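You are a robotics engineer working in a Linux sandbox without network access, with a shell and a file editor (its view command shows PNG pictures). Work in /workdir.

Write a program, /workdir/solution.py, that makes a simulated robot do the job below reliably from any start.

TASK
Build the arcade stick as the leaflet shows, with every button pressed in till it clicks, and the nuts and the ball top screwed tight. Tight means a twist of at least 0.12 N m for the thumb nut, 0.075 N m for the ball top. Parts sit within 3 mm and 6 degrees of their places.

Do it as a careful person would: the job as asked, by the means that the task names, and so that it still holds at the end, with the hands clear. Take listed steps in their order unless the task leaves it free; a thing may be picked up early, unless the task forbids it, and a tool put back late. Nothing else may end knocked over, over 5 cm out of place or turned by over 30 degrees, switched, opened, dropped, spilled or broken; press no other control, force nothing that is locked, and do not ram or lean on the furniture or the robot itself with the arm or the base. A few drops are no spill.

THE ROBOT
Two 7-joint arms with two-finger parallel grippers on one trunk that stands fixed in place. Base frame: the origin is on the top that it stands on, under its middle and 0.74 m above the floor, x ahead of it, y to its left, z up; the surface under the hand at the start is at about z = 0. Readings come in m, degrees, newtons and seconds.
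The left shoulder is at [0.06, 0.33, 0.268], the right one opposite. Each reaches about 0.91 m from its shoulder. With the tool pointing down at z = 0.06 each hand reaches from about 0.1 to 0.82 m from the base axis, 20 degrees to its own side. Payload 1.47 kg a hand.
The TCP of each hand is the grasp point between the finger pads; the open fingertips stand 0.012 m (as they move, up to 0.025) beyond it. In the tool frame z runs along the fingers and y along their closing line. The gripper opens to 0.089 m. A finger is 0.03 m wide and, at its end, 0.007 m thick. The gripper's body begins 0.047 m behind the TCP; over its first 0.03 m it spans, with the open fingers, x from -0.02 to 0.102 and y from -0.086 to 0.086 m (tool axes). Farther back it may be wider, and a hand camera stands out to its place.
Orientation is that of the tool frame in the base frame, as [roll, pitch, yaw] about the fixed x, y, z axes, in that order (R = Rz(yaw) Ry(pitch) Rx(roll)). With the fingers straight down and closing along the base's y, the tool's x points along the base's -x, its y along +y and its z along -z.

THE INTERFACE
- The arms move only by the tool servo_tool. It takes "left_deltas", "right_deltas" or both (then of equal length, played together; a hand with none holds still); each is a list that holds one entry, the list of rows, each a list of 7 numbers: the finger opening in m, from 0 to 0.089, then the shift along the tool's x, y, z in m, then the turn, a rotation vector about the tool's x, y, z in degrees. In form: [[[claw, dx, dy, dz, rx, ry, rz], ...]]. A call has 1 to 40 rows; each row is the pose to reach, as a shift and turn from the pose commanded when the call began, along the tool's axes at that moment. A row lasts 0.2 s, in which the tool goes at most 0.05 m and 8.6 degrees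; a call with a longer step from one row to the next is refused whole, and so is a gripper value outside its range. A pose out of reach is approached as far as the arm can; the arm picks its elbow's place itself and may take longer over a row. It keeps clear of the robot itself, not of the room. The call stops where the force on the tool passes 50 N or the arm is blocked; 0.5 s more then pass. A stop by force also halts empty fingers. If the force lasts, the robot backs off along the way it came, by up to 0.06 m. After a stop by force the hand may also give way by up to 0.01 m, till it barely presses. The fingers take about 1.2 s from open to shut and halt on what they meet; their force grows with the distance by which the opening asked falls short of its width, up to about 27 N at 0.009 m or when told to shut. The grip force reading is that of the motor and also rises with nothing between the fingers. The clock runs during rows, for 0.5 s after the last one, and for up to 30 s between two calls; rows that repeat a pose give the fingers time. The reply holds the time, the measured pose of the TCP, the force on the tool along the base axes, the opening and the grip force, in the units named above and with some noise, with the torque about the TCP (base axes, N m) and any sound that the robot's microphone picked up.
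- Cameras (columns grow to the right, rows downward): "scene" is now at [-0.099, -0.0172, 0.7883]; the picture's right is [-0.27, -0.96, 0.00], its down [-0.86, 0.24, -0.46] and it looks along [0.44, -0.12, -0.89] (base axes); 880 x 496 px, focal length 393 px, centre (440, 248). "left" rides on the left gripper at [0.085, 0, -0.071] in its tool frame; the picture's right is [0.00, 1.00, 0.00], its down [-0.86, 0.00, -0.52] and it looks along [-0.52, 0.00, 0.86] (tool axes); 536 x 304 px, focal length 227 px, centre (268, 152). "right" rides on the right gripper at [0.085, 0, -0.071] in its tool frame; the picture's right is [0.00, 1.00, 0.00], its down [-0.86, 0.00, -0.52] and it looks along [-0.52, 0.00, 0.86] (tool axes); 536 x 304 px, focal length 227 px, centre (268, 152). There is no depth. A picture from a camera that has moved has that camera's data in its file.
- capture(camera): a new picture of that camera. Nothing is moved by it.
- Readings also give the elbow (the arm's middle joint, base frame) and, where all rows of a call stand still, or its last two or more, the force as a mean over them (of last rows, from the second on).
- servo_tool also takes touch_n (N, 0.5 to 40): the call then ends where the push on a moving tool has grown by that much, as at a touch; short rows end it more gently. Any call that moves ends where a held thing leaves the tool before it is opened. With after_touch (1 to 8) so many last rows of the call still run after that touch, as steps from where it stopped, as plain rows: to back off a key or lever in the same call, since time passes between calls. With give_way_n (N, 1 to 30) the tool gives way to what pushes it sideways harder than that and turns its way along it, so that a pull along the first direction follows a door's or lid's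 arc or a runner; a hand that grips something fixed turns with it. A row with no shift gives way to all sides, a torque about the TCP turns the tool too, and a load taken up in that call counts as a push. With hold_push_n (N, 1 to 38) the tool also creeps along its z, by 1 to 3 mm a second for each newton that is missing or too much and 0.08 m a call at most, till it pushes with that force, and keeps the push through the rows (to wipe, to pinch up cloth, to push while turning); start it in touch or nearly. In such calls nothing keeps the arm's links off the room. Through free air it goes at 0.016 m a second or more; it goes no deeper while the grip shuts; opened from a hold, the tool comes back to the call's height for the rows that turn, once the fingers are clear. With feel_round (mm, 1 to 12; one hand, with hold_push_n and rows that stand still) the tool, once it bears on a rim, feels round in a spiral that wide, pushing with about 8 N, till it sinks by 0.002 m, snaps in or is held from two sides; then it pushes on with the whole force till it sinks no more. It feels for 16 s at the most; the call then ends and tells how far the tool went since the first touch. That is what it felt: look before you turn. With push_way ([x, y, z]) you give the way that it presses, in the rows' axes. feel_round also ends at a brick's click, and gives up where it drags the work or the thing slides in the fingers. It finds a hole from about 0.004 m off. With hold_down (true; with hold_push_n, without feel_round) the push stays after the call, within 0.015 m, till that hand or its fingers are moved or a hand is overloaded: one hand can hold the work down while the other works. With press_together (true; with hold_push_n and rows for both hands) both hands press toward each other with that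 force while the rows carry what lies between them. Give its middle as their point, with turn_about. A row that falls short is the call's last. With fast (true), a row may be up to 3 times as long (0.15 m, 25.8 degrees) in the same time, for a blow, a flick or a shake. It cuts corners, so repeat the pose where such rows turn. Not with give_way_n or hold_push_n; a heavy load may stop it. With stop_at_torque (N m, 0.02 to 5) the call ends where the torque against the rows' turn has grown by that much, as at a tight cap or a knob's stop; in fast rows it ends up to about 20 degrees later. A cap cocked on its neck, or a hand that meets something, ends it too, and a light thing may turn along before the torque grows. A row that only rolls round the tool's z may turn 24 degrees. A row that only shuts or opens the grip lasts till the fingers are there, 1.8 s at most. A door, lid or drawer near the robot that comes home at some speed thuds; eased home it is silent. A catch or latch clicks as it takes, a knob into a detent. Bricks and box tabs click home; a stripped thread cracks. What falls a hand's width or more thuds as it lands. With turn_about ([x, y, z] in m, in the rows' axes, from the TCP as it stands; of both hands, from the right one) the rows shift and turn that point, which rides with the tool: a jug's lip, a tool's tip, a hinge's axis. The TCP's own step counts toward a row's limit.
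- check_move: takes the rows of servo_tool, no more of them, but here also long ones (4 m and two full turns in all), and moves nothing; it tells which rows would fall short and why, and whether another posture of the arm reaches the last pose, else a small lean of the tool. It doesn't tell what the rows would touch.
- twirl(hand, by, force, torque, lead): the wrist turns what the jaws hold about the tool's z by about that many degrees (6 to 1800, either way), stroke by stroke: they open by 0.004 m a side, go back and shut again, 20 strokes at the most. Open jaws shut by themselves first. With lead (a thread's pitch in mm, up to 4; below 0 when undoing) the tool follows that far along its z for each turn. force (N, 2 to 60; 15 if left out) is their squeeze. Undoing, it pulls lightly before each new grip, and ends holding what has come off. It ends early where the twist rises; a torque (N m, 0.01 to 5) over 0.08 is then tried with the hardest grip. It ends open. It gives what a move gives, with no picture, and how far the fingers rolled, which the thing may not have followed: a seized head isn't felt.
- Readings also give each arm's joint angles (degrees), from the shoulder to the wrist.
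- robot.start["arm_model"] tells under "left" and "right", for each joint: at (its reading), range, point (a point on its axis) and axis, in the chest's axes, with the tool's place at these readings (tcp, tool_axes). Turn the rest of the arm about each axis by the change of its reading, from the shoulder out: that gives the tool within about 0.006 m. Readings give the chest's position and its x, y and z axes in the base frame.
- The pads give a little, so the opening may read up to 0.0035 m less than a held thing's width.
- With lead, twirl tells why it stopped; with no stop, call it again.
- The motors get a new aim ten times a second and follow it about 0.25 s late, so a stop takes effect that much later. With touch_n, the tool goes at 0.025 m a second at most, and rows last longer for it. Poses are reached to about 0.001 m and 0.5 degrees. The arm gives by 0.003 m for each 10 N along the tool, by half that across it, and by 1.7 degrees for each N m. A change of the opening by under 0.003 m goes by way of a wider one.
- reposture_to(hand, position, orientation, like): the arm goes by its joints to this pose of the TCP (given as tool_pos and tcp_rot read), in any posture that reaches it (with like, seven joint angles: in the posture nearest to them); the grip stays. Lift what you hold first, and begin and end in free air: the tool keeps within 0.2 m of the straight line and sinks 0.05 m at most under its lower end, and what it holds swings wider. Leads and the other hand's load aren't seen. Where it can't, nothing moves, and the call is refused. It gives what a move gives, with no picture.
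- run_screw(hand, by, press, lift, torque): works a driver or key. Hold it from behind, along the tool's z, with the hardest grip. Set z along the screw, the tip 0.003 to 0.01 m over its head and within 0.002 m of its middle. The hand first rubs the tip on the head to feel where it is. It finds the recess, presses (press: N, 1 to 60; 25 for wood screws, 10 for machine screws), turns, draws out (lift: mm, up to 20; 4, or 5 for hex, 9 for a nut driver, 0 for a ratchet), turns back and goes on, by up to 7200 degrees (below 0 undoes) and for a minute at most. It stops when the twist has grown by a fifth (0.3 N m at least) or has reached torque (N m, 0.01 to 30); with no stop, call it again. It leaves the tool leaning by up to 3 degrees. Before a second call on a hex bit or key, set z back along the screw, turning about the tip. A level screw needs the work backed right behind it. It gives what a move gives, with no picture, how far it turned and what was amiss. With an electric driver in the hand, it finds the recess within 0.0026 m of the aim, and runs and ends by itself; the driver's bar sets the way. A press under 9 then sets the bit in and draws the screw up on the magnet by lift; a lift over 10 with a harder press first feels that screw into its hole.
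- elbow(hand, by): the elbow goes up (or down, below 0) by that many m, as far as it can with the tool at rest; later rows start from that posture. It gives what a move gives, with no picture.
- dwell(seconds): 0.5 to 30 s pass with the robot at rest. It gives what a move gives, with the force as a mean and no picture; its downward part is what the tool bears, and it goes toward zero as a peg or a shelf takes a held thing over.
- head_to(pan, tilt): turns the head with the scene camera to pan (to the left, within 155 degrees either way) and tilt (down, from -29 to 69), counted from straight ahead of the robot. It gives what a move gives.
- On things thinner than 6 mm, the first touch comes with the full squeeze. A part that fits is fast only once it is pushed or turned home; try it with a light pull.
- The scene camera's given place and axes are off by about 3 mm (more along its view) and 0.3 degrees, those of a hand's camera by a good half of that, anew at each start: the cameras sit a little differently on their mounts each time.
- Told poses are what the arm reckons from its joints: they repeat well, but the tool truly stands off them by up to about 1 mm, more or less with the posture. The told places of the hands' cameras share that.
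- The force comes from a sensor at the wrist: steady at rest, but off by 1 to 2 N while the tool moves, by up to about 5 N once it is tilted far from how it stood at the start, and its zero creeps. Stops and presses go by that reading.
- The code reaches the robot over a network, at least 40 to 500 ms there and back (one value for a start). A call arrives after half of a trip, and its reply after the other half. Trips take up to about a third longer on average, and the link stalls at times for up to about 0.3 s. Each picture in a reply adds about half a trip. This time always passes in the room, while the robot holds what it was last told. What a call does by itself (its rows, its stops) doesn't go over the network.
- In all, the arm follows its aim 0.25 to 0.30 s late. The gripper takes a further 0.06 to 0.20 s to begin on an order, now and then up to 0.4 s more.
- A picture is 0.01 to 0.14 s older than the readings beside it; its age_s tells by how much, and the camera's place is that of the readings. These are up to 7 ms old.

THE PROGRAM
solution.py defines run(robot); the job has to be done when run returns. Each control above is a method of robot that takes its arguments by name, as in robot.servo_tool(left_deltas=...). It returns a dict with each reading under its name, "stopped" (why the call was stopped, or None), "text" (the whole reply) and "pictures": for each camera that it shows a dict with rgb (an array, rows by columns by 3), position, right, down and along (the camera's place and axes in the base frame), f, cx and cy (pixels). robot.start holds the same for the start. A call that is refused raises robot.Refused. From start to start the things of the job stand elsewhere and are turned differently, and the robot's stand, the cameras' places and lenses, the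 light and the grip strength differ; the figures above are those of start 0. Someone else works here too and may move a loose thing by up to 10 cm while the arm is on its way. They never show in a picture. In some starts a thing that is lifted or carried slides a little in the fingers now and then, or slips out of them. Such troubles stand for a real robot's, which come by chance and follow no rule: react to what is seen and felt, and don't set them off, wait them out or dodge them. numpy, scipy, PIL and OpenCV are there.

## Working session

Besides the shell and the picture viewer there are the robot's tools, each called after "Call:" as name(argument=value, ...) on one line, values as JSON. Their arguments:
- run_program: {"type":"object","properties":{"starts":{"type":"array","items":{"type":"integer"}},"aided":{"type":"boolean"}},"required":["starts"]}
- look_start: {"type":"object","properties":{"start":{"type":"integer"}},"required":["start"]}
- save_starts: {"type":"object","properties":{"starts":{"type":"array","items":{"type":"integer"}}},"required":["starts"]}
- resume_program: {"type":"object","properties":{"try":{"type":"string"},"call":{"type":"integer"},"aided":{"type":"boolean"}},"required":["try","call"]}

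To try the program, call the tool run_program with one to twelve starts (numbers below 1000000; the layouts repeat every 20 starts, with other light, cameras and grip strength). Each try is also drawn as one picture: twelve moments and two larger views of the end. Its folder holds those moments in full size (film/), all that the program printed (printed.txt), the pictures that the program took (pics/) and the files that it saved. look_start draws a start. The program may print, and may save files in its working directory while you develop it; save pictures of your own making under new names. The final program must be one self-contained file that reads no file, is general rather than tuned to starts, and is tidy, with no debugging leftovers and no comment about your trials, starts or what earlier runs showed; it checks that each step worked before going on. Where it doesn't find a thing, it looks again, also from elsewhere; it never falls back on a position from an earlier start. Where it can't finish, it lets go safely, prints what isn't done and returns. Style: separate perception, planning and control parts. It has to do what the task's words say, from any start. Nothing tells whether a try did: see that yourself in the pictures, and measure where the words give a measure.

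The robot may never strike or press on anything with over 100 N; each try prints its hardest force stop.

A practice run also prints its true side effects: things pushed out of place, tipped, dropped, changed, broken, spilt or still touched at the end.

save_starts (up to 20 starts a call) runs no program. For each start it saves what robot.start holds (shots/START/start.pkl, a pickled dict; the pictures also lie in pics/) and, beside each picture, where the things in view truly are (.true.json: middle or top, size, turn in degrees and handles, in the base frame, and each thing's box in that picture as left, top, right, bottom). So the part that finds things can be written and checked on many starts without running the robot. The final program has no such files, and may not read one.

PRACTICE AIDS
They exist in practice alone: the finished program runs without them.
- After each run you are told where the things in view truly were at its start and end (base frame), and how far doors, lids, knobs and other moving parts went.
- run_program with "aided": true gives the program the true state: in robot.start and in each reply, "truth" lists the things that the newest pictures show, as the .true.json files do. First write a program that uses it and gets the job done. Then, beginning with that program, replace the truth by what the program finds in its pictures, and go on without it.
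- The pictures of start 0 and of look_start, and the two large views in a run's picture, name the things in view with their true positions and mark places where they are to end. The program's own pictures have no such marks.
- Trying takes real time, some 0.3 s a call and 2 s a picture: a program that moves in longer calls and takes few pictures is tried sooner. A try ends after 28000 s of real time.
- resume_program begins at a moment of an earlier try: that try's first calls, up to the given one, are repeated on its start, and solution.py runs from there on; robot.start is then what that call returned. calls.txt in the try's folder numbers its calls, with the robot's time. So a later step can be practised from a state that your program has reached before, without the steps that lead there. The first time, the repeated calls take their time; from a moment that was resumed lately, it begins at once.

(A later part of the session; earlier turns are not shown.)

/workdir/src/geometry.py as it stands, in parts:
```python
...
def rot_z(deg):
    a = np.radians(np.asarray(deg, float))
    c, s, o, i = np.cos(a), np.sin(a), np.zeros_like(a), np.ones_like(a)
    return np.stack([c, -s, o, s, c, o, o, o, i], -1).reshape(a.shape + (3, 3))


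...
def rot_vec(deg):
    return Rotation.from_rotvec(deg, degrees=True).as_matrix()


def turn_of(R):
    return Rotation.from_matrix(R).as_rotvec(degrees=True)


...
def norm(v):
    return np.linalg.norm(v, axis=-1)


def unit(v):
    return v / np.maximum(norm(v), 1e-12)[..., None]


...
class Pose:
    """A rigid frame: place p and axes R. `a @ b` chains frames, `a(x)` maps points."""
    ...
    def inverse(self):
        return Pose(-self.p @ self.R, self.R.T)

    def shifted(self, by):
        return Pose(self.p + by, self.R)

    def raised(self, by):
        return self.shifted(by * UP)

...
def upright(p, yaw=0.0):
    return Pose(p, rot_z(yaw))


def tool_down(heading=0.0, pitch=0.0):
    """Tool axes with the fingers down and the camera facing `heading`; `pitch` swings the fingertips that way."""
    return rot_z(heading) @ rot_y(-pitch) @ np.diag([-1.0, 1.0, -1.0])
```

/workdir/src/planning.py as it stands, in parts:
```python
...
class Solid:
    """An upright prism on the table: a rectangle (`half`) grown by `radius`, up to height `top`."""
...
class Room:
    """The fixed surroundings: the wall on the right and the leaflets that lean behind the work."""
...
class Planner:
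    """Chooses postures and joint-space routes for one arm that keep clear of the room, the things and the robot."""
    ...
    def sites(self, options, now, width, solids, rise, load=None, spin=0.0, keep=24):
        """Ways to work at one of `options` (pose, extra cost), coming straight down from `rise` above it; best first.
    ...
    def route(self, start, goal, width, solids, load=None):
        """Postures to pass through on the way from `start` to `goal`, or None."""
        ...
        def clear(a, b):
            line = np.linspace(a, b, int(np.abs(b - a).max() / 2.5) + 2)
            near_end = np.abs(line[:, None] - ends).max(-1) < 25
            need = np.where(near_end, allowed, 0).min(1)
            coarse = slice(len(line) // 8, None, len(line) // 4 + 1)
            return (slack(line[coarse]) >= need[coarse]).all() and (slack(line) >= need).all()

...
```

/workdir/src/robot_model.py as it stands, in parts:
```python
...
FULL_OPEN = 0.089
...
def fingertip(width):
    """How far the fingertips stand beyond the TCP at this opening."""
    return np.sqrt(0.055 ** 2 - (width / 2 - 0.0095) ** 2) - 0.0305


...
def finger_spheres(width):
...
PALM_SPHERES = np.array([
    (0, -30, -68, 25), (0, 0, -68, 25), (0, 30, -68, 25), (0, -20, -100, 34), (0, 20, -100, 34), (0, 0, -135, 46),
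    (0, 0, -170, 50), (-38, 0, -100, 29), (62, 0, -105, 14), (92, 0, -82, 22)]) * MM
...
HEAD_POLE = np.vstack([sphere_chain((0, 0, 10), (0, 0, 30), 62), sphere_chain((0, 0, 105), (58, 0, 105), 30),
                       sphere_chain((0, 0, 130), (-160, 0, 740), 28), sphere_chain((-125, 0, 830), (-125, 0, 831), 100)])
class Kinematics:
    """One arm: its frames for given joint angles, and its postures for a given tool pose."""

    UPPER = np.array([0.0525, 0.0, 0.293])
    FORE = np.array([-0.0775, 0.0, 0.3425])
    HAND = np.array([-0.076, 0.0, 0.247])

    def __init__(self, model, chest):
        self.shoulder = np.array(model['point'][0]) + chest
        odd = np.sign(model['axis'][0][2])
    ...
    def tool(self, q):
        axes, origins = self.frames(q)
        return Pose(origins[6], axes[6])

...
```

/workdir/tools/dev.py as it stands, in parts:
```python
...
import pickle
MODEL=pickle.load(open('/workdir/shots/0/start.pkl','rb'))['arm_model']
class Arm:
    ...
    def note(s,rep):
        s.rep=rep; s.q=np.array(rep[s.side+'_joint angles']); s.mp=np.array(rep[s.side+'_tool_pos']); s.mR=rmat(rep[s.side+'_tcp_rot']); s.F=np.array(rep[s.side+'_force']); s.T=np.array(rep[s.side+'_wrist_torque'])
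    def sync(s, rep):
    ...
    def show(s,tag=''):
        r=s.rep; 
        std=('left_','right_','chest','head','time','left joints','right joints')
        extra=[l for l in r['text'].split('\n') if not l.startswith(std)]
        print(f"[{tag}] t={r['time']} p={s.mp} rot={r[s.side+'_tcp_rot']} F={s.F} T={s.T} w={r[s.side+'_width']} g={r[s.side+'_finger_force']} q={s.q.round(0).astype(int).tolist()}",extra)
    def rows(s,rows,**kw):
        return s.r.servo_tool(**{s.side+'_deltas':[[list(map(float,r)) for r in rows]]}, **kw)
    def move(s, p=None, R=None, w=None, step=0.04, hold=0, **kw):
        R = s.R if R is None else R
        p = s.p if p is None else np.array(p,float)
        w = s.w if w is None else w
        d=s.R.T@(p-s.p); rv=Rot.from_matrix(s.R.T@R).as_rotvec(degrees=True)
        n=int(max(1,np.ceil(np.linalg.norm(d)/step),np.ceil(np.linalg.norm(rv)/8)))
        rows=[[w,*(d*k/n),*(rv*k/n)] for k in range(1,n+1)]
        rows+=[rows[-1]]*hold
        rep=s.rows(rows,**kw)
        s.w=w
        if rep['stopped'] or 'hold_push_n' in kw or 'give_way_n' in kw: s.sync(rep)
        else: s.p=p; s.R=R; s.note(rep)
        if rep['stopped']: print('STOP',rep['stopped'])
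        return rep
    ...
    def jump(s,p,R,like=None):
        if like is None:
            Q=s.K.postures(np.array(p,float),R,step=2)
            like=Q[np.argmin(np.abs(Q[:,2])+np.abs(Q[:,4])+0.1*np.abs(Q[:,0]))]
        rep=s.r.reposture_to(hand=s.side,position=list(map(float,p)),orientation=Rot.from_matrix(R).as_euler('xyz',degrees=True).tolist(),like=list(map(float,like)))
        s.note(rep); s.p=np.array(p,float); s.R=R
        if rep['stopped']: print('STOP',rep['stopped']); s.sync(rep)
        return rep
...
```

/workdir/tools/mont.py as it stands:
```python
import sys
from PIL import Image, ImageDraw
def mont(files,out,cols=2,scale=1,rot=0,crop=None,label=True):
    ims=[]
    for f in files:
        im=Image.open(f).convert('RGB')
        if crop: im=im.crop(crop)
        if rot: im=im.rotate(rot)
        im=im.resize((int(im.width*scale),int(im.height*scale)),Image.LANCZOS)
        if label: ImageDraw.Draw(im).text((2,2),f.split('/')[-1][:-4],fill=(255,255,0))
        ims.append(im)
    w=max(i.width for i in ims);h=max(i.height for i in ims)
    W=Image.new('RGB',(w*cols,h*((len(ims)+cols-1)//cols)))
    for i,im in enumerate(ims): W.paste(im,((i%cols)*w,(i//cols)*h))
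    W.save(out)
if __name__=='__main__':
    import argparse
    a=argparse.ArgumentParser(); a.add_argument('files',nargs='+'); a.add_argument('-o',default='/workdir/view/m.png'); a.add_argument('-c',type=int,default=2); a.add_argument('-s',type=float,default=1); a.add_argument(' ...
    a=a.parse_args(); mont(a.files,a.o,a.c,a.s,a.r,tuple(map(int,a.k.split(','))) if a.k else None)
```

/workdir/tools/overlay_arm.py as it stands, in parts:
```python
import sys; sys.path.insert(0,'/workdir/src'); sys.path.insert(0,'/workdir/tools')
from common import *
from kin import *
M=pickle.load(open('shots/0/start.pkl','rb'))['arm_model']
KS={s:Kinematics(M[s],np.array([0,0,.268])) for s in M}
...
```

```bash
cd /workdir && cat > src/control.py <<'EOF'
from planning import *
# ============================================================================
# Control
# ============================================================================

class Arm:
    """One arm's moves. It keeps track of the commanded pose, which the rows are relative to."""

    def __init__(self, link, side, world):
        self.link = link
        self.side = side
        self.kin = Kinematics(link.robot.start['arm_model'][side], np.array(link.reply['chest position']))
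        self.planner = Planner(self.kin, world)
        self.aim = self.pose
        self.opening = FULL_OPEN

    def reading(self, name):
        return np.array(self.link.reply[f'{self.side}_{name}'])

    @property
    def pose(self):
        return Pose(self.reading('tool_pos'), Rotation.from_euler('xyz', self.reading('tcp_rot'), degrees=True).as_matrix())

    @property
    def q(self):
        return self.reading('joint angles')

    @property
    def width(self):
        return float(self.reading('width'))

    @property
    def force(self):
        return self.reading('force')

    def spheres(self):
        centres, radii = self.kin.spheres(self.q, np.vstack([PALM_SPHERES, finger_spheres(self.width)]))
        return np.c_[centres, radii]

    def call(self, name, **arguments):
        """Runs a control that leaves the tool wherever it ends."""
        reply = self.link.call(name, hand=self.side, **arguments)
        self.aim = self.pose
        return reply

    def play(self, poses, opening=None, **options):
        """Sends the tool through `poses`, one row each; returns why it stopped early, or None."""
        opening = self.opening if opening is None else float(np.clip(opening, 0, FULL_OPEN))
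        back = self.aim.inverse()
        rows = [[opening, *map(float, back(p.p)), *map(float, turn_of(back.R @ p.R))] for p in poses]
        reply = self.link.call('servo_tool', **{f'{self.side}_deltas': [rows]}, **options)
        self.opening = opening
        yields = 'hold_push_n' in options or 'give_way_n' in options
        self.aim = self.pose if reply['stopped'] or yields else poses[-1]
        return reply['stopped']

    def line(self, start, goal, step):
        turn = turn_of(goal.R @ start.R.T)
        count = int(max(1, np.ceil(norm(goal.p - start.p) / step), np.ceil(norm(turn) / 8)))
        return [Pose(start.p + (goal.p - start.p) * t, rot_vec(turn * t) @ start.R) for t in np.arange(1, count + 1) / count]

    def move(self, *goals, opening=None, step=0.04, rest=0, **options):
        """Straight moves through `goals`, followed by `rest` rows at rest."""
        poses = [self.aim]
        for goal in goals:
            poses += self.line(poses[-1], goal, step)
        return self.play(poses[1:] + poses[-1:] * rest, opening, **options)

    def shift(self, by, **options):
        return self.move(self.aim.shifted(np.asarray(by, float)), **options)

    def grip(self, opening):
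        return self.play([self.aim], opening)

    def reposture(self, q, pose=None):
        pose = self.kin.tool(q) if pose is None else pose
        reply = self.call('reposture_to', position=pose.p.tolist(), like=q.tolist(),
                          orientation=Rotation.from_matrix(pose.R).as_euler('xyz', degrees=True).tolist())
        if not reply['stopped']:
            self.aim = pose
        return reply['stopped']


class Link:
    """The line to the robot; it remembers the newest readings."""

    def __init__(self, robot):
        self.robot = robot
        self.reply = robot.start

    def call(self, name, **arguments):
        self.reply = getattr(self.robot, name)(**arguments)
        return self.reply
EOF
cat > tools/exp.py <<'EOF'
import sys; sys.path.insert(0,'/workdir/src'); sys.path.insert(0,'/workdir/tools')
from control import *
import pickle
np.set_printoptions(precision=4,suppress=True,linewidth=170)
class W:
    def __init__(s,robot,wall,foot=0.52):
        if 'arm_model' not in robot.start: robot.start['arm_model']=pickle.load(open('/workdir/shots/0/start.pkl','rb'))['arm_model']
        s.room=Room(wall,np.array([-1,1.]),np.array([foot,foot])); s.link=Link(robot)
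        s.L=Arm(s.link,'left',s); s.A=Arm(s.link,'right',s); s.solids=[]
    def robot_spheres(s,apart_from):
        return np.vstack([HEAD_POLE]+[a.spheres() for a in (s.L,s.A) if a.kin is not apart_from])
    def go(s,a,options,width,rise,spin=0,load=None):
        S=a.planner.sites(options,a.q,width,s.solids,rise,load=load,spin=spin)
        for site in S[:3]:
            r=a.planner.route(a.q,site.q,max(width,a.width),s.solids,load)
            if r is not None: break
        else: raise RuntimeError('no site %d'%len(S))
        for q in r[:-1]: a.reposture(q)
        a.reposture(r[-1],site.hover); return site
    def pic(s,a): return s.link.call('capture',camera=a.side if a else 'scene')
    def thing(s,name,near=None):
        l=[t for t in s.link.reply['truth'] if t['name']==name]
        if near is not None: l.sort(key=lambda t:np.linalg.norm(np.array(t['centre'][:2])-near[:2]))
        return l[0] if l else None
    def brief(s,name,near=None):
        t=s.thing(name,near); return t and {k:v for k,v in t.items() if k not in ('box','size','handles')}
    def show(s,a,tag=''):
        r=s.link.reply
        std=('left_','right_','chest','head','time','left joints','right joints')
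        extra=[l for l in r['text'].split('\n') if not l.startswith(std)]
        print(f"[{tag}] t={r['time']} p={a.pose.p} F={a.force} T={a.reading('wrist_torque')} w={a.width} g={a.reading('finger_force')} q={a.q.round(0).astype(int).tolist()}",extra)
CASE=upright([0.2647,-0.0811,0],-90)
def cpt(u,v,z): return CASE(np.array([u,v,z])*MM)
def around(p,pitch=0,step=15): return [(Pose(p,tool_down(h,pitch)),0) for h in range(0,360,step)]
EOF
cat > solution.py <<'EOF'
import sys; sys.path.insert(0,'/workdir/tools')
from exp import *
def grip_pose(c,yaw,ztop,dip,tilt):
    a=np.array([-8,50.]);b=np.array([2,-36.]); d=unit(a-b); m=((a-d*12.3)+(b+d*15.3))/2
    head=yaw+np.degrees(np.arctan2(d[1],d[0]))-90
    R=tool_down(head,-tilt)
    pt=np.array([c[0],c[1],ztop-dip])+rot_z(yaw)@np.array([m[0],m[1],0])/1000
    return Pose(pt-R@np.array([-0.015,0,fingertip(0.061)]),R)
def run(robot):
    w=W(robot,-0.49); A=w.A; A.opening=0.04
    w.show(A,'start')
    P=grip_pose(CASE.p,-90,0.051,0.005,42)
    s=w.go(A,[(P,0)],0.06,0.085); w.show(A,'hover'); w.pic(A); print(w.brief('control panel'))
    A.move(P.raised(0.022),step=0.02,rest=2); w.pic(A); print(w.brief('control panel')); w.show(A,'near')
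    print(A.move(P.raised(-0.004),step=0.005,touch_n=5)); w.show(A,'touch'); w.pic(A); print(w.brief('control panel'))
    A.grip(0.068); w.show(A,'open'); A.shift([0,0,0.08]); w.pic(A); print(w.brief('control panel'))
    w.pic(None)
EOF
cat runs/007_start0/printed.txt | tail -20
```

```text
[[   9.  109.  107.   77.  -70.  110.  -96.]
 [   8.   82.   76.   80.  -39.   90. -108.]
 [  15.   66.   57.   82.  -18.   81. -120.]
 [  27.   55.   37.   83.    1.   79. -132.]
 [  45.   49.   11.   82.   20.   82. -144.]
 [  68.   51.  -22.   80.   41.   91. -156.]
 [  91.   72.  -67.   77.   74.  114. -168.]
 [  94.   96.  -97.   77.  106.  137. -168.]]
[over] t=64.5 p=[0.282  0.1398 0.0551] rot=[179.6, -42.1, -170.2] F=[-0.2  0.3 -0.4] T=[-0.04  0.02  0.03] w=0.0685 g=0.0 q=[53, 46, 0, 82, 28, 86, -148] ['stops so far: 2']
{'name': 'control panel', 'centre': [0.283, 0.132, 0.014], 'size': [0.22, 0.15, 0.003], 'yaw': 3.0, 'tilt': 0, 'foot_top_z': [0.012, 0.015]}
[in] t=66.4 p=[0.2823 0.1397 0.0355] rot=[179.7, -42.1, -170.3] F=[0.  0.3 0. ] T=[-0.03 -0.01  0.03] w=0.0685 g=0.1 q=[53, 48, 0, 82, 28, 84, -149] ['stops so far: 2']
[grip] t=67.9 p=[0.2823 0.1399 0.0358] rot=[179.6, -42.0, -170.2] F=[0.1 1.1 0.5] T=[0.   0.01 0.02] w=0.0595 g=26.7 q=[53, 48, 0, 82, 28, 84, -149] ['stops so far: 2']
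[lift] t=69.8 p=[0.2826 0.1394 0.0651] rot=[179.6, -42.0, -170.3] F=[ 0.6  0.1 -2.2] T=[0.   0.06 0.  ] w=0.0595 g=27.2 q=[54, 46, -2, 82, 28, 87, -148] ['stops so far: 2']
{'name': 'control panel', 'centre': [0.284, 0.131, 0.043], 'size': [0.22, 0.15, 0.003], 'yaw': 3.0, 'tilt': 0, 'foot_top_z': [0.041, 0.044]}
[lift] t=73.0 p=[0.2824 0.1392 0.1454] rot=[179.6, -42.0, -170.3] F=[ 0.2  0.3 -1.8] T=[-0.01 -0.02  0.02] w=0.0595 g=26.8 q=[52, 39, 0, 79, 27, 95, -144] ['stops so far: 2']
{'name': 'control panel', 'centre': [0.283, 0.131, 0.123], 'size': [0.22, 0.15, 0.003], 'yaw': 3.0, 'tilt': 0, 'foot_top_z': [0.122, 0.125]}
STOP stopped in row 13 (right hand): the arm was blocked (forearm on something outside); the commanded pose is now the measured one
[over] t=77.2 p=[ 0.2722 -0.0622  0.1443] rot=[-179.4, -41.8, 104.1] F=[-1.2  1.9 -2.1] T=[-0.23 -0.16 -0.05] w=0.0595 g=26.8 q=[36, -23, -3, 162, 61, 45, -118] ['the right forearm leant on something, up to 47 N', 'stops so far: 3', 'stopped in row 13 (right hand): the arm was blocked (forearm on something outside); the commanded pose is now the measured one']
{'name': 'control panel', 'centre': [0.264, -0.063, 0.122], 'size': [0.22, 0.15, 0.003], 'yaw': -82.0, 'tilt': 1, 'foot_top_z': [0.119, 0.125]}
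```

Call:
resume_program(try="007_start0", call=54, aided=true)

```text
start 0: the program crashed; ended at 73 s after 0 calls; force stops 0; side effects: stick panel is still touched; picture: runs/009_start0/film.png
truly, at the start (base frame, m): encoder board middle [0.477, 0.232, 0.006], turned 29.0 degrees; lever unit middle [0.443, -0.051, 0.042], turned 17.0 degrees; control panel middle [0.283, 0.132, 0.014], turned 3.0 degrees; shaft sleeve middle [0.459, 0.006, 0.019], turned 106.0 degrees; dust washer middle [0.46, 0.071, 0.011], turned 83.0 degrees; thumb nut middle [0.379, -0.039, 0.008], turned -54.0 degrees; thumb nut middle [0.072, -0.153, 0.008], turned 117.0 degrees; thumb nut middle [0.458, -0.175, 0.008], turned -7.0 degrees; thumb nut middle [0.447, -0.38, 0.008], turned 82.0 degrees; orange button middle [0.283, -0.449, 0.014], turned -98.0 degrees; orange button middle [0.405, -0.195, 0.014], turned -50.0 degrees; orange button middle [0.339, -0.371, 0.014], turned 128.0 degrees; teal button middle [0.317, -0.244, 0.014], turned -13.0 degrees; teal button middle [0.117, -0.216, 0.014], turned -159.0 degrees; teal button middle [0.218, -0.304, 0.014], turned 118.0 degrees; white button middle [0.149, -0.055, 0.014], turned 134.0 degrees
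truly, at the end (base frame, m): encoder board middle [0.295, -0.12, 0.019], turned -91.0 degrees; lever unit middle [0.259, -0.023, 0.05], turned 0.0 degrees; control panel middle [0.283, 0.131, 0.123], turned 3.0 degrees; shaft sleeve middle [0.459, 0.006, 0.019], turned 106.0 degrees; dust washer middle [0.46, 0.071, 0.011], turned 83.0 degrees; thumb nut middle [0.379, -0.039, 0.008], turned -54.0 degrees; thumb nut middle [0.072, -0.153, 0.008], turned 117.0 degrees; thumb nut middle [0.458, -0.175, 0.008], turned -7.0 degrees; orange button middle [0.405, -0.195, 0.014], turned -50.0 degrees; orange button middle [0.339, -0.371, 0.014], turned 128.0 degrees; teal button middle [0.317, -0.244, 0.014], turned -13.0 degrees; teal button middle [0.117, -0.216, 0.014], turned -159.0 degrees; teal button middle [0.218, -0.304, 0.014], turned 118.0 degrees; white button middle [0.149, -0.055, 0.014], turned 134.0 degrees; white button middle [0.259, -0.235, 0.014], turned -132.0 degrees; white button middle [0.283, -0.386, 0.014], turned -98.0 degrees
[start] t=73.2 p=[0.2825 0.1391 0.1457] F=[ 0.1  0.3 -1.7] T=[-0.01 -0.03  0.02] w=0.0595 g=26.7 q=[52, 39, 0, 79, 27, 95, -144] ['taken']
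Traceback (most recent call last):
  File "solution.py", line 13, in run
    s=w.go(A,[(P,0)],0.06,0.085); w.show(A,'hover'); w.pic(A); print(w.brief('control panel'))
  File "/workdir/tools/exp.py", line 15, in go
    r=a.planner.route(a.q,site.q,max(width,a.width),s.solids,load)
  File "/workdir/src/planning.py", line 187, in route
    from_start += [via] * first
                  ~~~~~~^~~~~~~
TypeError: can't multiply sequence by non-int of type 'numpy.bool'
```

```bash
cd /workdir && sed -i 's/return (slack(line\[coarse\]) >= need\[coarse\]).all() and (slack(line) >= need).all()/return bool((slack(line[coarse]) >= need[coarse]).all() and (slack(line) >= need).all())/' src/planning.py && cat > /tmp/t.py <<'EOF'
import sys; sys.path.insert(0,'/workdir/tools'); sys.path.insert(0,'/workdir')
from exp import *
import time
from solution import grip_pose
class R: start=pickle.load(open('/workdir/shots/0/start.pkl','rb'))
R.start['left_joint angles']=[-10,-30,0,125,0,85,0]
w=W(R,-0.49); A=w.A
P=grip_pose(CASE.p,-90,0.051,0.005,42)
q=np.array([52, 39, 0, 79, 27, 95, -144.])
S=A.planner.sites([(P,0)],q,0.06,[],0.085)
for s in S[:4]:
    t=time.time(); r=A.planner.route(q,s.q,0.06,[]); print(s.q.round(),s.cost,r and np.round(r),time.time()-t)
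EOF
python3 /tmp/t.py
```

```text
[ 145.   60. -124.  164.   87.   92. -123.] 4.623246943239719 [[  78.   37.  -43.   94.   36.   87. -128.]
 [ 104.   34.  -86.  110.   44.   79. -112.]
 [ 145.   60. -124.  164.   87.   92. -123.]] 0.029941797256469727
[   2.    0.    8.  150. -117.  -48.   41.] 5.205971763045603 [[  48.   24.    8.   83.  -11.   75.  -97.]
 [  25.   12.    8.  117.  -64.   13.  -28.]
 [   2.    0.    8.  150. -117.  -48.   41.]] 0.019475460052490234
[ 136.   74. -119.  164.   92.  107. -123.] 10.550564876555912 [[  72.   38.  -41.   97.   45.   99. -134.]
 [  91.   36.  -82.  115.   63.  104. -124.]
 [ 136.   74. -119.  164.   92.  107. -123.]] 0.07134151458740234
```

Call:
resume_program(try="007_start0", call=54, aided=true)

```text
start 0: the program crashed; ended at 81 s after 6 calls; force stops 0; side effects: stick panel is still touched; picture: runs/010_start0/film.png
truly, at the start (base frame, m): encoder board middle [0.477, 0.232, 0.006], turned 29.0 degrees; lever unit middle [0.443, -0.051, 0.042], turned 17.0 degrees; control panel middle [0.283, 0.132, 0.014], turned 3.0 degrees; shaft sleeve middle [0.459, 0.006, 0.019], turned 106.0 degrees; dust washer middle [0.46, 0.071, 0.011], turned 83.0 degrees; thumb nut middle [0.379, -0.039, 0.008], turned -54.0 degrees; thumb nut middle [0.072, -0.153, 0.008], turned 117.0 degrees; thumb nut middle [0.458, -0.175, 0.008], turned -7.0 degrees; thumb nut middle [0.447, -0.38, 0.008], turned 82.0 degrees; orange button middle [0.283, -0.449, 0.014], turned -98.0 degrees; orange button middle [0.405, -0.195, 0.014], turned -50.0 degrees; orange button middle [0.339, -0.371, 0.014], turned 128.0 degrees; teal button middle [0.317, -0.244, 0.014], turned -13.0 degrees; teal button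 middle [0.117, -0.216, 0.014], turned -159.0 degrees; teal button middle [0.218, -0.304, 0.014], turned 118.0 degrees; white button middle [0.149, -0.055, 0.014], turned 134.0 degrees
truly, at the end (base frame, m): encoder board middle [0.295, -0.12, 0.019], turned -91.0 degrees; lever unit middle [0.259, -0.023, 0.05], turned 0.0 degrees; control panel middle [0.265, -0.08, 0.07], turned -90.0 degrees; shaft sleeve middle [0.459, 0.006, 0.019], turned 106.0 degrees; dust washer middle [0.46, 0.071, 0.011], turned 83.0 degrees; thumb nut middle [0.379, -0.039, 0.008], turned -54.0 degrees; thumb nut middle [0.072, -0.153, 0.008], turned 117.0 degrees; teal button middle [0.117, -0.216, 0.014], turned -159.0 degrees; white button middle [0.149, -0.055, 0.014], turned 134.0 degrees; arcade stick case middle [0.265, -0.08, 0.031], turned -90.0 degrees; panel rest middle [0.283, 0.132, 0.006], turned 3.0 degrees; washer stand middle [0.46, 0.071, 0.008], turned 83.0 degrees; black thumb nut middle [0.313, 0.406, 0.052], turned -90.0 degrees; black thumb nut middle [0.313, 0.53, 0.052], turned -90.0 degrees; black thumb nut middle [0.217, 0.406, 0.052], turned -90.0 degrees; tin shield middle [0.265, 0.468, 0.037], turned -90.0 degrees
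[start] t=73.2 p=[0.2826 0.1391 0.1455] F=[ 0.1  0.3 -1.7] T=[-0.01 -0.03  0.02] w=0.0595 g=27.0 q=[52, 39, 0, 79, 27, 95, -144] ['taken']
[hover] t=78.5 p=[ 0.2732 -0.0807  0.1565] F=[-1.2  1.3 -1.8] T=[-0.19 -0.17 -0.1 ] w=0.0595 g=27.2 q=[145, 61, -124, 164, 87, 92, -123] ['stops so far: 2']
{'name': 'control panel', 'centre': [0.265, -0.081, 0.133], 'yaw': -90.0, 'tilt': 1, 'foot_top_z': [0.13, 0.137]}
{'name': 'control panel', 'centre': [0.265, -0.081, 0.071], 'yaw': -90.0, 'tilt': 1, 'foot_top_z': [0.068, 0.074]}
Traceback (most recent call last):
  File "solution.py", line 14, in run
    A.move(P.raised(0.022),step=0.02,rest=2); w.pic(A); print(w.brief('control panel')); w.show(A,'near')
                                                                                         ~~~~~~^^^^^^^^^^
  File "/workdir/tools/exp.py", line 31, in show
    print(f"[{tag}] t={r['time']} p={a.pose.p} F={a.force} T={a.reading('wrist_torque')} w={a.width} g={a.reading('finger_force')} q={a.q.round(0).astype(int).tolist()}",extra)
                       ~^^^^^^^^
KeyError: 'time'
```

Call:
resume_program(try="007_start0", call=54, aided=true)

```text
start 0: the program ran to its end; ended at 86 s after 12 calls; force stops 0; side effects: none; picture: runs/011_start0/film.png
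truly, at the start (base frame, m): encoder board middle [0.477, 0.232, 0.006], turned 29.0 degrees; lever unit middle [0.443, -0.051, 0.042], turned 17.0 degrees; control panel middle [0.283, 0.132, 0.014], turned 3.0 degrees; shaft sleeve middle [0.459, 0.006, 0.019], turned 106.0 degrees; dust washer middle [0.46, 0.071, 0.011], turned 83.0 degrees; thumb nut middle [0.379, -0.039, 0.008], turned -54.0 degrees; thumb nut middle [0.072, -0.153, 0.008], turned 117.0 degrees; thumb nut middle [0.458, -0.175, 0.008], turned -7.0 degrees; thumb nut middle [0.447, -0.38, 0.008], turned 82.0 degrees; orange button middle [0.283, -0.449, 0.014], turned -98.0 degrees; orange button middle [0.405, -0.195, 0.014], turned -50.0 degrees; orange button middle [0.339, -0.371, 0.014], turned 128.0 degrees; teal button middle [0.317, -0.244, 0.014], turned -13.0 degrees; teal button middle [0.117, -0.216, 0.014], turned -159.0 degrees; teal button middle [0.218, -0.304, 0.014], turned 118.0 degrees; white button middle [0.149, -0.055, 0.014], turned 134.0 degrees
truly, at the end (base frame, m): encoder board middle [0.295, -0.12, 0.019], turned -91.0 degrees; lever unit middle [0.259, -0.023, 0.05], turned 0.0 degrees; control panel middle [0.265, -0.08, 0.05], turned -90.0 degrees; shaft sleeve middle [0.459, 0.006, 0.019], turned 106.0 degrees; dust washer middle [0.46, 0.071, 0.011], turned 83.0 degrees; thumb nut middle [0.379, -0.039, 0.008], turned -54.0 degrees; thumb nut middle [0.072, -0.153, 0.008], turned 117.0 degrees; teal button middle [0.317, -0.244, 0.014], turned -13.0 degrees; teal button middle [0.117, -0.216, 0.014], turned -159.0 degrees; white button middle [0.149, -0.055, 0.014], turned 134.0 degrees; white button middle [0.259, -0.235, 0.014], turned -132.0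 degrees; arcade stick case middle [0.265, -0.08, 0.031], turned -90.0 degrees; panel rest middle [0.283, 0.132, 0.006], turned 3.0 degrees; washer stand middle [0.46, 0.071, 0.008], turned 83.0 degrees; black thumb nut middle [0.313, 0.406, 0.052], turned -90.0 degrees; black thumb nut middle [0.313, 0.53, 0.052], turned -90.0 degrees
[start] t=73.2 p=[0.2826 0.1391 0.1455] F=[ 0.1  0.3 -1.7] T=[-0.01 -0.03  0.02] w=0.0595 g=27.0 q=[52, 39, 0, 79, 27, 95, -144] ['taken']
[hover] t=78.5 p=[ 0.2736 -0.0806  0.1567] F=[-1.2  1.3 -1.8] T=[-0.2  -0.17 -0.09] w=0.0595 g=27.2 q=[145, 61, -124, 164, 87, 92, -123] ['stops so far: 2']
{'name': 'control panel', 'centre': [0.265, -0.081, 0.134], 'yaw': -90.0, 'tilt': 1, 'foot_top_z': [0.13, 0.137]}
{'name': 'control panel', 'centre': [0.264, -0.081, 0.07], 'yaw': -90.0, 'tilt': 1, 'foot_top_z': [0.067, 0.074]}
[near] t=80.6 p=[ 0.2733 -0.0803  0.0933] F=[-1.7  1.9 -1.8] T=[-0.25 -0.21 -0.13] w=0.0595 g=26.4 q=[140, 55, -108, 166, 98, 86, -132] ['taken']
stopped in row 6 (right hand): the force on the tool changed by as much as was asked; the commanded pose now lies on the row's line, as far along as the tool got
[touch] t=82.8 p=[ 0.2742 -0.0801  0.0725] F=[-2.4  1.3 -0.5] T=[-0.1  -0.25 -0.27] w=0.0595 g=26.6 q=[136, 53, -102, 166, 102, 85, -135] ['stops so far: 2', "stopped in row 6 (right hand): the force on the tool changed by as much as was asked; the commanded pose now lies on the row's line, as far along as the tool got"]
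{'name': 'control panel', 'centre': [0.265, -0.08, 0.05], 'yaw': -90.0, 'tilt': 0, 'foot_top_z': [0.048, 0.051]}
[open] t=84.3 p=[ 0.2741 -0.0802  0.0722] F=[-1.5  2.   0.4] T=[-0.26 -0.17 -0.11] w=0.0676 g=0.1 q=[136, 53, -102, 166, 102, 85, -136] ['stops so far: 2']
{'name': 'control panel', 'centre': [0.265, -0.08, 0.05], 'yaw': -90.0, 'tilt': 0, 'foot_top_z': [0.048, 0.051]}
```

```bash
cd /workdir && tail -3 runs/011_start0/calls.txt; python3 tools/mont.py runs/011_start0/pics/05*_right.png runs/011_start0/pics/06*_right.png -c 2 -s 1.3; ls runs/011_start0/pics | tr '\n' ' '
```

```text
64 85.5 s servo_tool
65 85.7 s capture
66 85.9 s capture
069_right.json 069_right.png 074_right.json 074_right.png 076_right.json 076_right.png 078_right.json 078_right.png 082_right.json 082_right.png 083_scene.json 083_scene.png Traceback (most recent call last):
  File "/workdir/tools/mont.py", line 19, in <module>
    a=a.parse_args(); mont(a.files,a.o,a.c,a.s,a.r,tuple(map(int,a.k.split(','))) if a.k else None)
                      ~~~~^^^^^^^^^^^^^^^^^^^^^^^^^^^^^^^^^^^^^^^^^^^^^^^^^^^^^^^^^^^^^^^^^^^^^^^^^
  File "/workdir/tools/mont.py", line 6, in mont
    im=Image.open(f).convert('RGB')
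       ~~~~~~~~~~^^^
    fp = builtins.open(filename, "rb")
FileNotFoundError: [Errno 2] No such file or directory: 'runs/011_start0/pics/05*_right.png'
```

View /workdir/view/m.png

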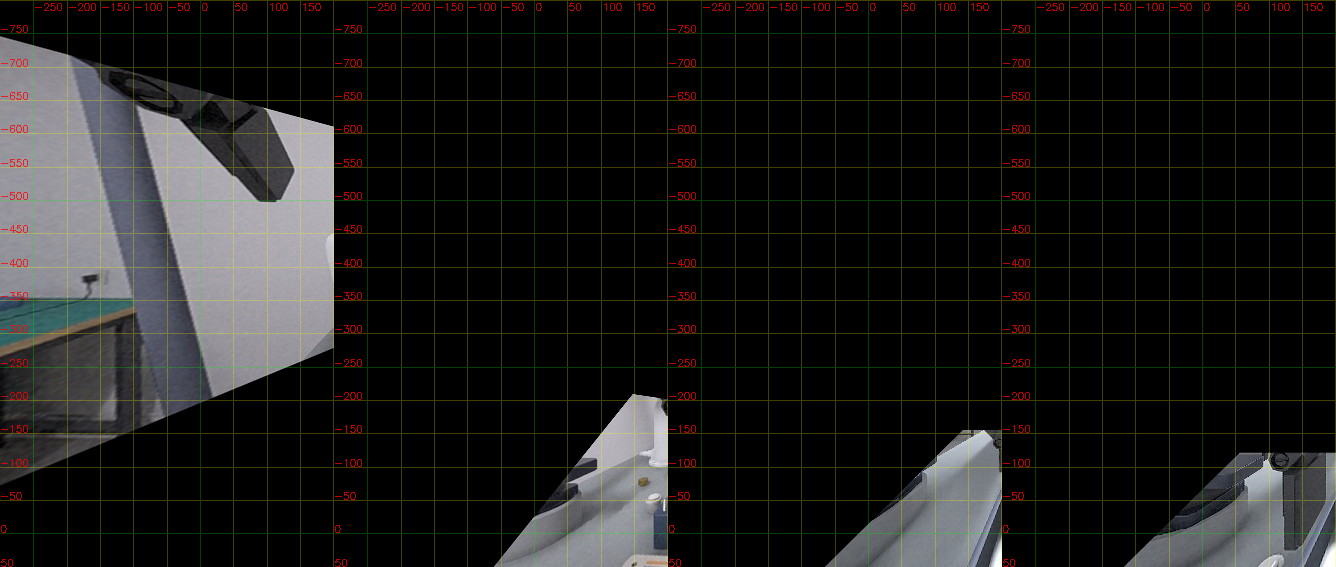

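```bash
cd /workdir && python3 tools/mont.py runs/011_start0/pics/0{69,74,76,82}_right.png -c 2 -s 1.3
```

```text
(no output)
```

View /workdir/view/m.png

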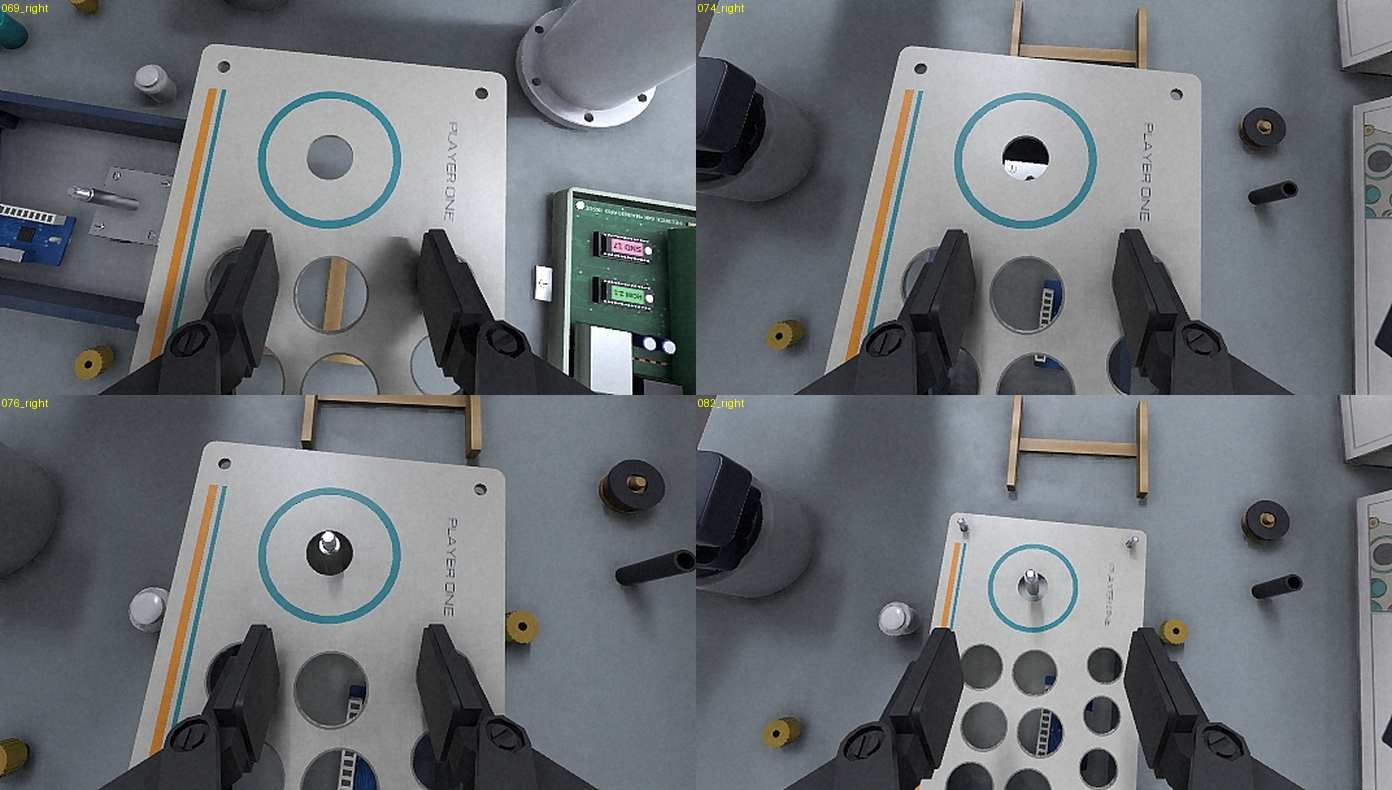

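```bash
cd /workdir && cat > solution.py <<'EOF'
import sys; sys.path.insert(0,'/workdir/tools')
from exp import *
def run(robot):
    w=W(robot,-0.49); A=w.A; A.opening=0.068
    w.solids=[Solid(CASE.p,0.063,0,(0.11,0.075),-90),Solid(cpt(-58,-6,0),0.092,0.005)]
    for xy,stud in (((0.379,-0.039),(-98,63)),((0.458,-0.175),(98,63))):
        s=w.go(A,around([*xy,0.004+fingertip(0.02)]),0.036,0.09); w.pic(A)
        A.move(s.work,opening=0.036,step=0.03); A.grip(0.005); w.show(A,'grip'); A.shift([0,0,0.09]); w.pic(A)
        s=w.go(A,around(cpt(*stud,51+4)+UP*fingertip(0.02)),0.03,0.06,spin=45)
        A.move(s.work.raised(0.018),step=0.02,rest=1); w.pic(A); print(w.brief('thumb nut',s.work.p))
        A.move(s.work,step=0.004,touch_n=3); w.show(A,'touch'); w.pic(A); print(w.brief('thumb nut',s.work.p))
        for k in range(3):
            r=A.call('twirl',by=1800,force=15,torque=0.16,lead=0.8); w.show(A,'twirl'); w.pic(A); print(w.brief('thumb nut',s.work.p))
            if 'twist' in r['text'] or 'torque' in str(r['stopped']): break
        A.opening=A.width
        A.shift([0,0,0.07],opening=0.036); w.pic(A)
EOF
```

```text
(no output)
```

Call:
resume_program(try="011_start0", call=66, aided=true)

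```text
start 0: the program crashed; ended at 97 s after 8 calls; force stops 0; side effects: stick nut0 is still touched; picture: runs/012_start0/film.png
truly, at the start (base frame, m): encoder board middle [0.477, 0.232, 0.006], turned 29.0 degrees; lever unit middle [0.443, -0.051, 0.042], turned 17.0 degrees; control panel middle [0.283, 0.132, 0.014], turned 3.0 degrees; shaft sleeve middle [0.459, 0.006, 0.019], turned 106.0 degrees; dust washer middle [0.46, 0.071, 0.011], turned 83.0 degrees; thumb nut middle [0.379, -0.039, 0.008], turned -54.0 degrees; thumb nut middle [0.072, -0.153, 0.008], turned 117.0 degrees; thumb nut middle [0.458, -0.175, 0.008], turned -7.0 degrees; thumb nut middle [0.447, -0.38, 0.008], turned 82.0 degrees; orange button middle [0.283, -0.449, 0.014], turned -98.0 degrees; orange button middle [0.405, -0.195, 0.014], turned -50.0 degrees; orange button middle [0.339, -0.371, 0.014], turned 128.0 degrees; teal button middle [0.317, -0.244, 0.014], turned -13.0 degrees; teal button middle [0.117, -0.216, 0.014], turned -159.0 degrees; teal button middle [0.218, -0.304, 0.014], turned 118.0 degrees; white button middle [0.149, -0.055, 0.014], turned 134.0 degrees
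truly, at the end (base frame, m): encoder board middle [0.295, -0.12, 0.019], turned -91.0 degrees; lever unit middle [0.259, -0.023, 0.05], turned 0.0 degrees; control panel middle [0.265, -0.08, 0.05], turned -90.0 degrees; shaft sleeve middle [0.459, 0.006, 0.019], turned 106.0 degrees; dust washer middle [0.46, 0.071, 0.011], turned 83.0 degrees; thumb nut middle [0.379, -0.039, 0.098], turned -54.0 degrees; thumb nut middle [0.072, -0.153, 0.008], turned 117.0 degrees; thumb nut middle [0.458, -0.175, 0.008], turned -7.0 degrees; thumb nut middle [0.447, -0.38, 0.008], turned 82.0 degrees; orange button middle [0.283, -0.449, 0.014], turned -98.0 degrees; orange button middle [0.405, -0.195, 0.014], turned -50.0 degrees; orange button middle [0.339, -0.371, 0.014], turned 128.0 degrees; teal button middle [0.317, -0.244, 0.014], turned -13.0 degrees; teal button middle [0.117, -0.216, 0.014], turned -159.0 degrees; teal button middle [0.218, -0.304, 0.014], turned 118.0 degrees; white button middle [0.149, -0.055, 0.014], turned 134.0 degrees
[grip] t=95.1 p=[ 0.379  -0.0396  0.0288] F=[-0.4 -0.5  0.1] T=[ 0.06 -0.03  0.02] w=0.0195 g=26.9 q=[83, 19, -39, 136, 23, 31, 25] ['stops so far: 2']
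Traceback (most recent call last):
  File "solution.py", line 9, in run
    s=w.go(A,around(cpt(*stud,51+4)+UP*fingertip(0.02)),0.03,0.06,spin=45)
  File "/workdir/tools/exp.py", line 17, in go
    else: raise RuntimeError('no site %d'%len(S))
          ^^^^^^^^^^^^^^^^^^^^^^^^^^^^^^^^^^^^^^^
RuntimeError: no site 0
```

```bash
cd /workdir && sed -i 's/Solid(CASE.p,0.063,/Solid(CASE.p,0.048,/' solution.py
```

```text
(no output)
```

Call:
resume_program(try="011_start0", call=66, aided=true)

```text
start 0: the program ran to its end; ended at 436 s after 40 calls; force stops 0; side effects: none; picture: runs/013_start0/film.png
truly, at the start (base frame, m): encoder board middle [0.477, 0.232, 0.006], turned 29.0 degrees; lever unit middle [0.443, -0.051, 0.042], turned 17.0 degrees; control panel middle [0.283, 0.132, 0.014], turned 3.0 degrees; shaft sleeve middle [0.459, 0.006, 0.019], turned 106.0 degrees; dust washer middle [0.46, 0.071, 0.011], turned 83.0 degrees; thumb nut middle [0.379, -0.039, 0.008], turned -54.0 degrees; thumb nut middle [0.072, -0.153, 0.008], turned 117.0 degrees; thumb nut middle [0.458, -0.175, 0.008], turned -7.0 degrees; thumb nut middle [0.447, -0.38, 0.008], turned 82.0 degrees; orange button middle [0.283, -0.449, 0.014], turned -98.0 degrees; orange button middle [0.405, -0.195, 0.014], turned -50.0 degrees; orange button middle [0.339, -0.371, 0.014], turned 128.0 degrees; teal button middle [0.317, -0.244, 0.014], turned -13.0 degrees; teal button middle [0.117, -0.216, 0.014], turned -159.0 degrees; teal button middle [0.218, -0.304, 0.014], turned 118.0 degrees; white button middle [0.149, -0.055, 0.014], turned 134.0 degrees
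truly, at the end (base frame, m): encoder board middle [0.295, -0.119, 0.019], turned -91.0 degrees; lever unit middle [0.259, -0.023, 0.05], turned 0.0 degrees; control panel middle [0.265, -0.08, 0.05], turned -90.0 degrees; shaft sleeve middle [0.459, 0.006, 0.019], turned 106.0 degrees; dust washer middle [0.46, 0.071, 0.011], turned 83.0 degrees; thumb nut middle [0.328, 0.018, 0.059], turned -85.0 degrees; thumb nut middle [0.072, -0.153, 0.008], turned 117.0 degrees; thumb nut middle [0.328, -0.178, 0.059], turned -96.0 degrees; thumb nut middle [0.447, -0.38, 0.008], turned 82.0 degrees; orange button middle [0.283, -0.449, 0.014], turned -98.0 degrees; orange button middle [0.405, -0.195, 0.014], turned -50.0 degrees; orange button middle [0.339, -0.371, 0.014], turned 128.0 degrees; teal button middle [0.317, -0.244, 0.014], turned -13.0 degrees; teal button middle [0.117, -0.216, 0.014], turned -159.0 degrees; teal button middle [0.218, -0.304, 0.014], turned 118.0 degrees; white button middle [0.149, -0.055, 0.014], turned 134.0 degrees
24, 42, 175] ['stops so far: 2', 'fingers rolled: 1190.0', 'strokes: 7']
{'name': 'thumb nut', 'centre': [0.328, 0.018, 0.061], 'yaw': -163.0, 'tilt': 0, 'foot_top_z': [0.053, 0.069]}
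[twirl] t=229.8 p=[0.3274 0.0172 0.0818] F=[-0.3  0.  -0.3] T=[ 0.01 -0.05  0.  ] w=0.0288 g=0.0 q=[113, 17, -61, 133, 24, 42, 176] ['stops so far: 2', 'fingers rolled: 900.0', 'strokes: 6']
{'name': 'thumb nut', 'centre': [0.328, 0.018, 0.059], 'yaw': 16.0, 'tilt': 0, 'foot_top_z': [0.051, 0.067]}
[twirl] t=252.7 p=[0.3276 0.0176 0.0816] F=[ 0.6  0.1 -0.2] T=[0.  0.1 0. ] w=0.0288 g=0.1 q=[88, 10, -36, 134, 11, 38, 106] ['stops so far: 2', 'fingers rolled: 85.0', 'strokes: 3', 'stopped: the twist at the wrist rose to the torque asked for']
{'name': 'thumb nut', 'centre': [0.328, 0.018, 0.059], 'yaw': -85.0, 'tilt': 0, 'foot_top_z': [0.051, 0.067]}
[grip] t=260.1 p=[ 0.4582 -0.1745  0.0284] F=[ 0.5  0.4 -0.3] T=[-0.05  0.07  0.  ] w=0.0195 g=27.1 q=[65, 19, -42, 137, 25, 31, 108] ['stops so far: 2']
{'name': 'thumb nut', 'centre': [0.328, -0.18, 0.077], 'yaw': 23.0, 'tilt': 0, 'foot_top_z': [0.069, 0.085]}
[touch] t=267.3 p=[ 0.3282 -0.1786  0.0913] F=[0.  0.6 0.2] T=[-0.06 -0.02  0.  ] w=0.0195 g=26.8 q=[7, -19, 24, 160, 12, 38, 95] ['stops so far: 2', "stopped in row 4 (right hand): the force on the tool changed by as much as was asked; the commanded pose now lies on the row's line, as far along as the tool got"]
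{'name': 'thumb nut', 'centre': [0.329, -0.179, 0.071], 'yaw': 24.0, 'tilt': 0, 'foot_top_z': [0.063, 0.079]}
[twirl] t=329.0 p=[ 0.3273 -0.1783  0.0892] F=[ 0.1 -0.3  0. ] T=[0.05 0.02 0.  ] w=0.0295 g=0.1 q=[-26, -31, 60, 158, 39, 46, 176] ['stops so far: 2', 'fingers rolled: 1000.0', 'strokes: 7']
{'name': 'thumb nut', 'centre': [0.328, -0.178, 0.062], 'yaw': 117.0, 'tilt': 0, 'foot_top_z': [0.054, 0.07]}
[twirl] t=389.6 p=[ 0.327  -0.1783  0.086 ] F=[-0.4  0.2 -0.4] T=[-0.01 -0.05  0.  ] w=0.0288 g=0.1 q=[-26, -30, 60, 159, 40, 44, 175] ['stops so far: 2', 'fingers rolled: 900.0', 'strokes: 6']
{'name': 'thumb nut', 'centre': [0.328, -0.178, 0.06], 'yaw': -63.0, 'tilt': 0, 'foot_top_z': [0.052, 0.068]}
[twirl] t=434.5 p=[ 0.3271 -0.1786  0.0852] F=[ 0.3 -0.2 -0.2] T=[ 0.04  0.04 -0.01] w=0.0288 g=0.0 q=[9, -18, 22, 160, 12, 37, 3] ['stops so far: 2', 'fingers rolled: 400.0', 'strokes: 5', 'stopped: the twist at the wrist rose to the torque asked for']
{'name': 'thumb nut', 'centre': [0.328, -0.178, 0.059], 'yaw': -96.0, 'tilt': 0, 'foot_top_z': [0.051, 0.067]}
```

```bash
cd /workdir && head -8 runs/013_start0/printed.txt; sed -n '67,200p' runs/013_start0/calls.txt | tr '\n' ';'; ls runs/013_start0/pics/*.png | tr '\n' ' '; python3 tools/mont.py $(ls runs/013_start0/pics/*_right.png | sed -n '2,10p') -c 3 -s 0.9
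```

```text
[grip] t=94.3 p=[ 0.379  -0.0393  0.0286] F=[ 0.  -0.1  0.3] T=[0.02 0.02 0.01] w=0.0183 g=27.1 q=[79, 18, -35, 136, 20, 31, -122] ['stops so far: 2']
{'name': 'thumb nut', 'centre': [0.328, 0.018, 0.077], 'yaw': -53.0, 'tilt': 0, 'foot_top_z': [0.069, 0.085]}
[touch] t=102.8 p=[0.3279 0.0174 0.0843] F=[ 0.4 -0.2  1. ] T=[-0.05  0.01 -0.01] w=0.0183 g=27.1 q=[85, 9, -33, 134, 8, 39, -103] ['stops so far: 2', "stopped in row 5 (right hand): the force on the tool changed by as much as was asked; the commanded pose now lies on the row's line, as far along as the tool got"]
{'name': 'thumb nut', 'centre': [0.328, 0.018, 0.064], 'yaw': -53.0, 'tilt': 0, 'foot_top_z': [0.056, 0.072]}
[twirl] t=168.3 p=[0.3275 0.0171 0.0829] F=[-0.1 -0.2 -0.4] T=[0.04 0.   0.  ] w=0.0288 g=0.1 q=[114, 17, -62, 133, 24, 42, 175] ['stops so far: 2', 'fingers rolled: 1190.0', 'strokes: 7']
{'name': 'thumb nut', 'centre': [0.328, 0.018, 0.061], 'yaw': -163.0, 'tilt': 0, 'foot_top_z': [0.053, 0.069]}
[twirl] t=229.8 p=[0.3274 0.0172 0.0818] F=[-0.3  0.  -0.3] T=[ 0.01 -0.05  0.  ] w=0.0288 g=0.0 q=[113, 17, -61, 133, 24, 42, 176] ['stops so far: 2', 'fingers rolled: 900.0', 'strokes: 6']
{'name': 'thumb nut', 'centre': [0.328, 0.018, 0.059], 'yaw': 16.0, 'tilt': 0, 'foot_top_z': [0.051, 0.067]}
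67 87.8 s reposture_to;68 89.5 s reposture_to;69 91.2 s reposture_to;70 91.3 s capture;71 92.8 s servo_tool;72 94.3 s servo_tool;73 96.3 s servo_tool;74 96.4 s capture;75 98.6 s reposture_to;76 100.8 s servo_tool;77 101.0 s capture;78 102.8 s servo_tool;79 103.0 s capture;80 168.3 s twirl;81 168.5 s capture;82 229.8 s twirl;83 229.9 s capture;84 252.7 s twirl;85 252.8 s capture;86 253.9 s servo_tool;87 254.1 s capture;88 256.4 s reposture_to;89 256.5 s capture;90 258.6 s servo_tool;91 260.1 s servo_tool;92 261.4 s servo_tool;93 261.5 s capture;94 264.2 s reposture_to;95 265.7 s servo_tool;96 265.8 s capture;97 267.3 s servo_tool;98 267.4 s capture;99 329.0 s twirl;100 329.2 s capture;101 389.6 s twirl;102 389.7 s capture;103 434.5 s twirl;104 434.7 s capture;105 435.8 s servo_tool;106 435.9 s capture;runs/013_start0/pics/085_scene.png runs/013_start0/pics/090_right.png runs/013_start0/pics/095_right.png runs/013_start0/pics/098_right.png runs/013_start0/pics/101_right.png runs/013_start0/pics/104_right.png runs/013_start0/pics/107_right.png runs/013_start0/pics/110_right.png runs/013_start0/pics/112_right.png runs/013_start0/pics/114_right.png runs/013_start0/pics/118_right.png runs/013_start0/pics/121_right.png runs/013_start0/pics/124_right.png runs/013_start0/pics/127_right.png runs/013_start0/pics/130_right.png runs/013_start0/pics/133_right.png runs/013_start0/pics/135_right.png 
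```

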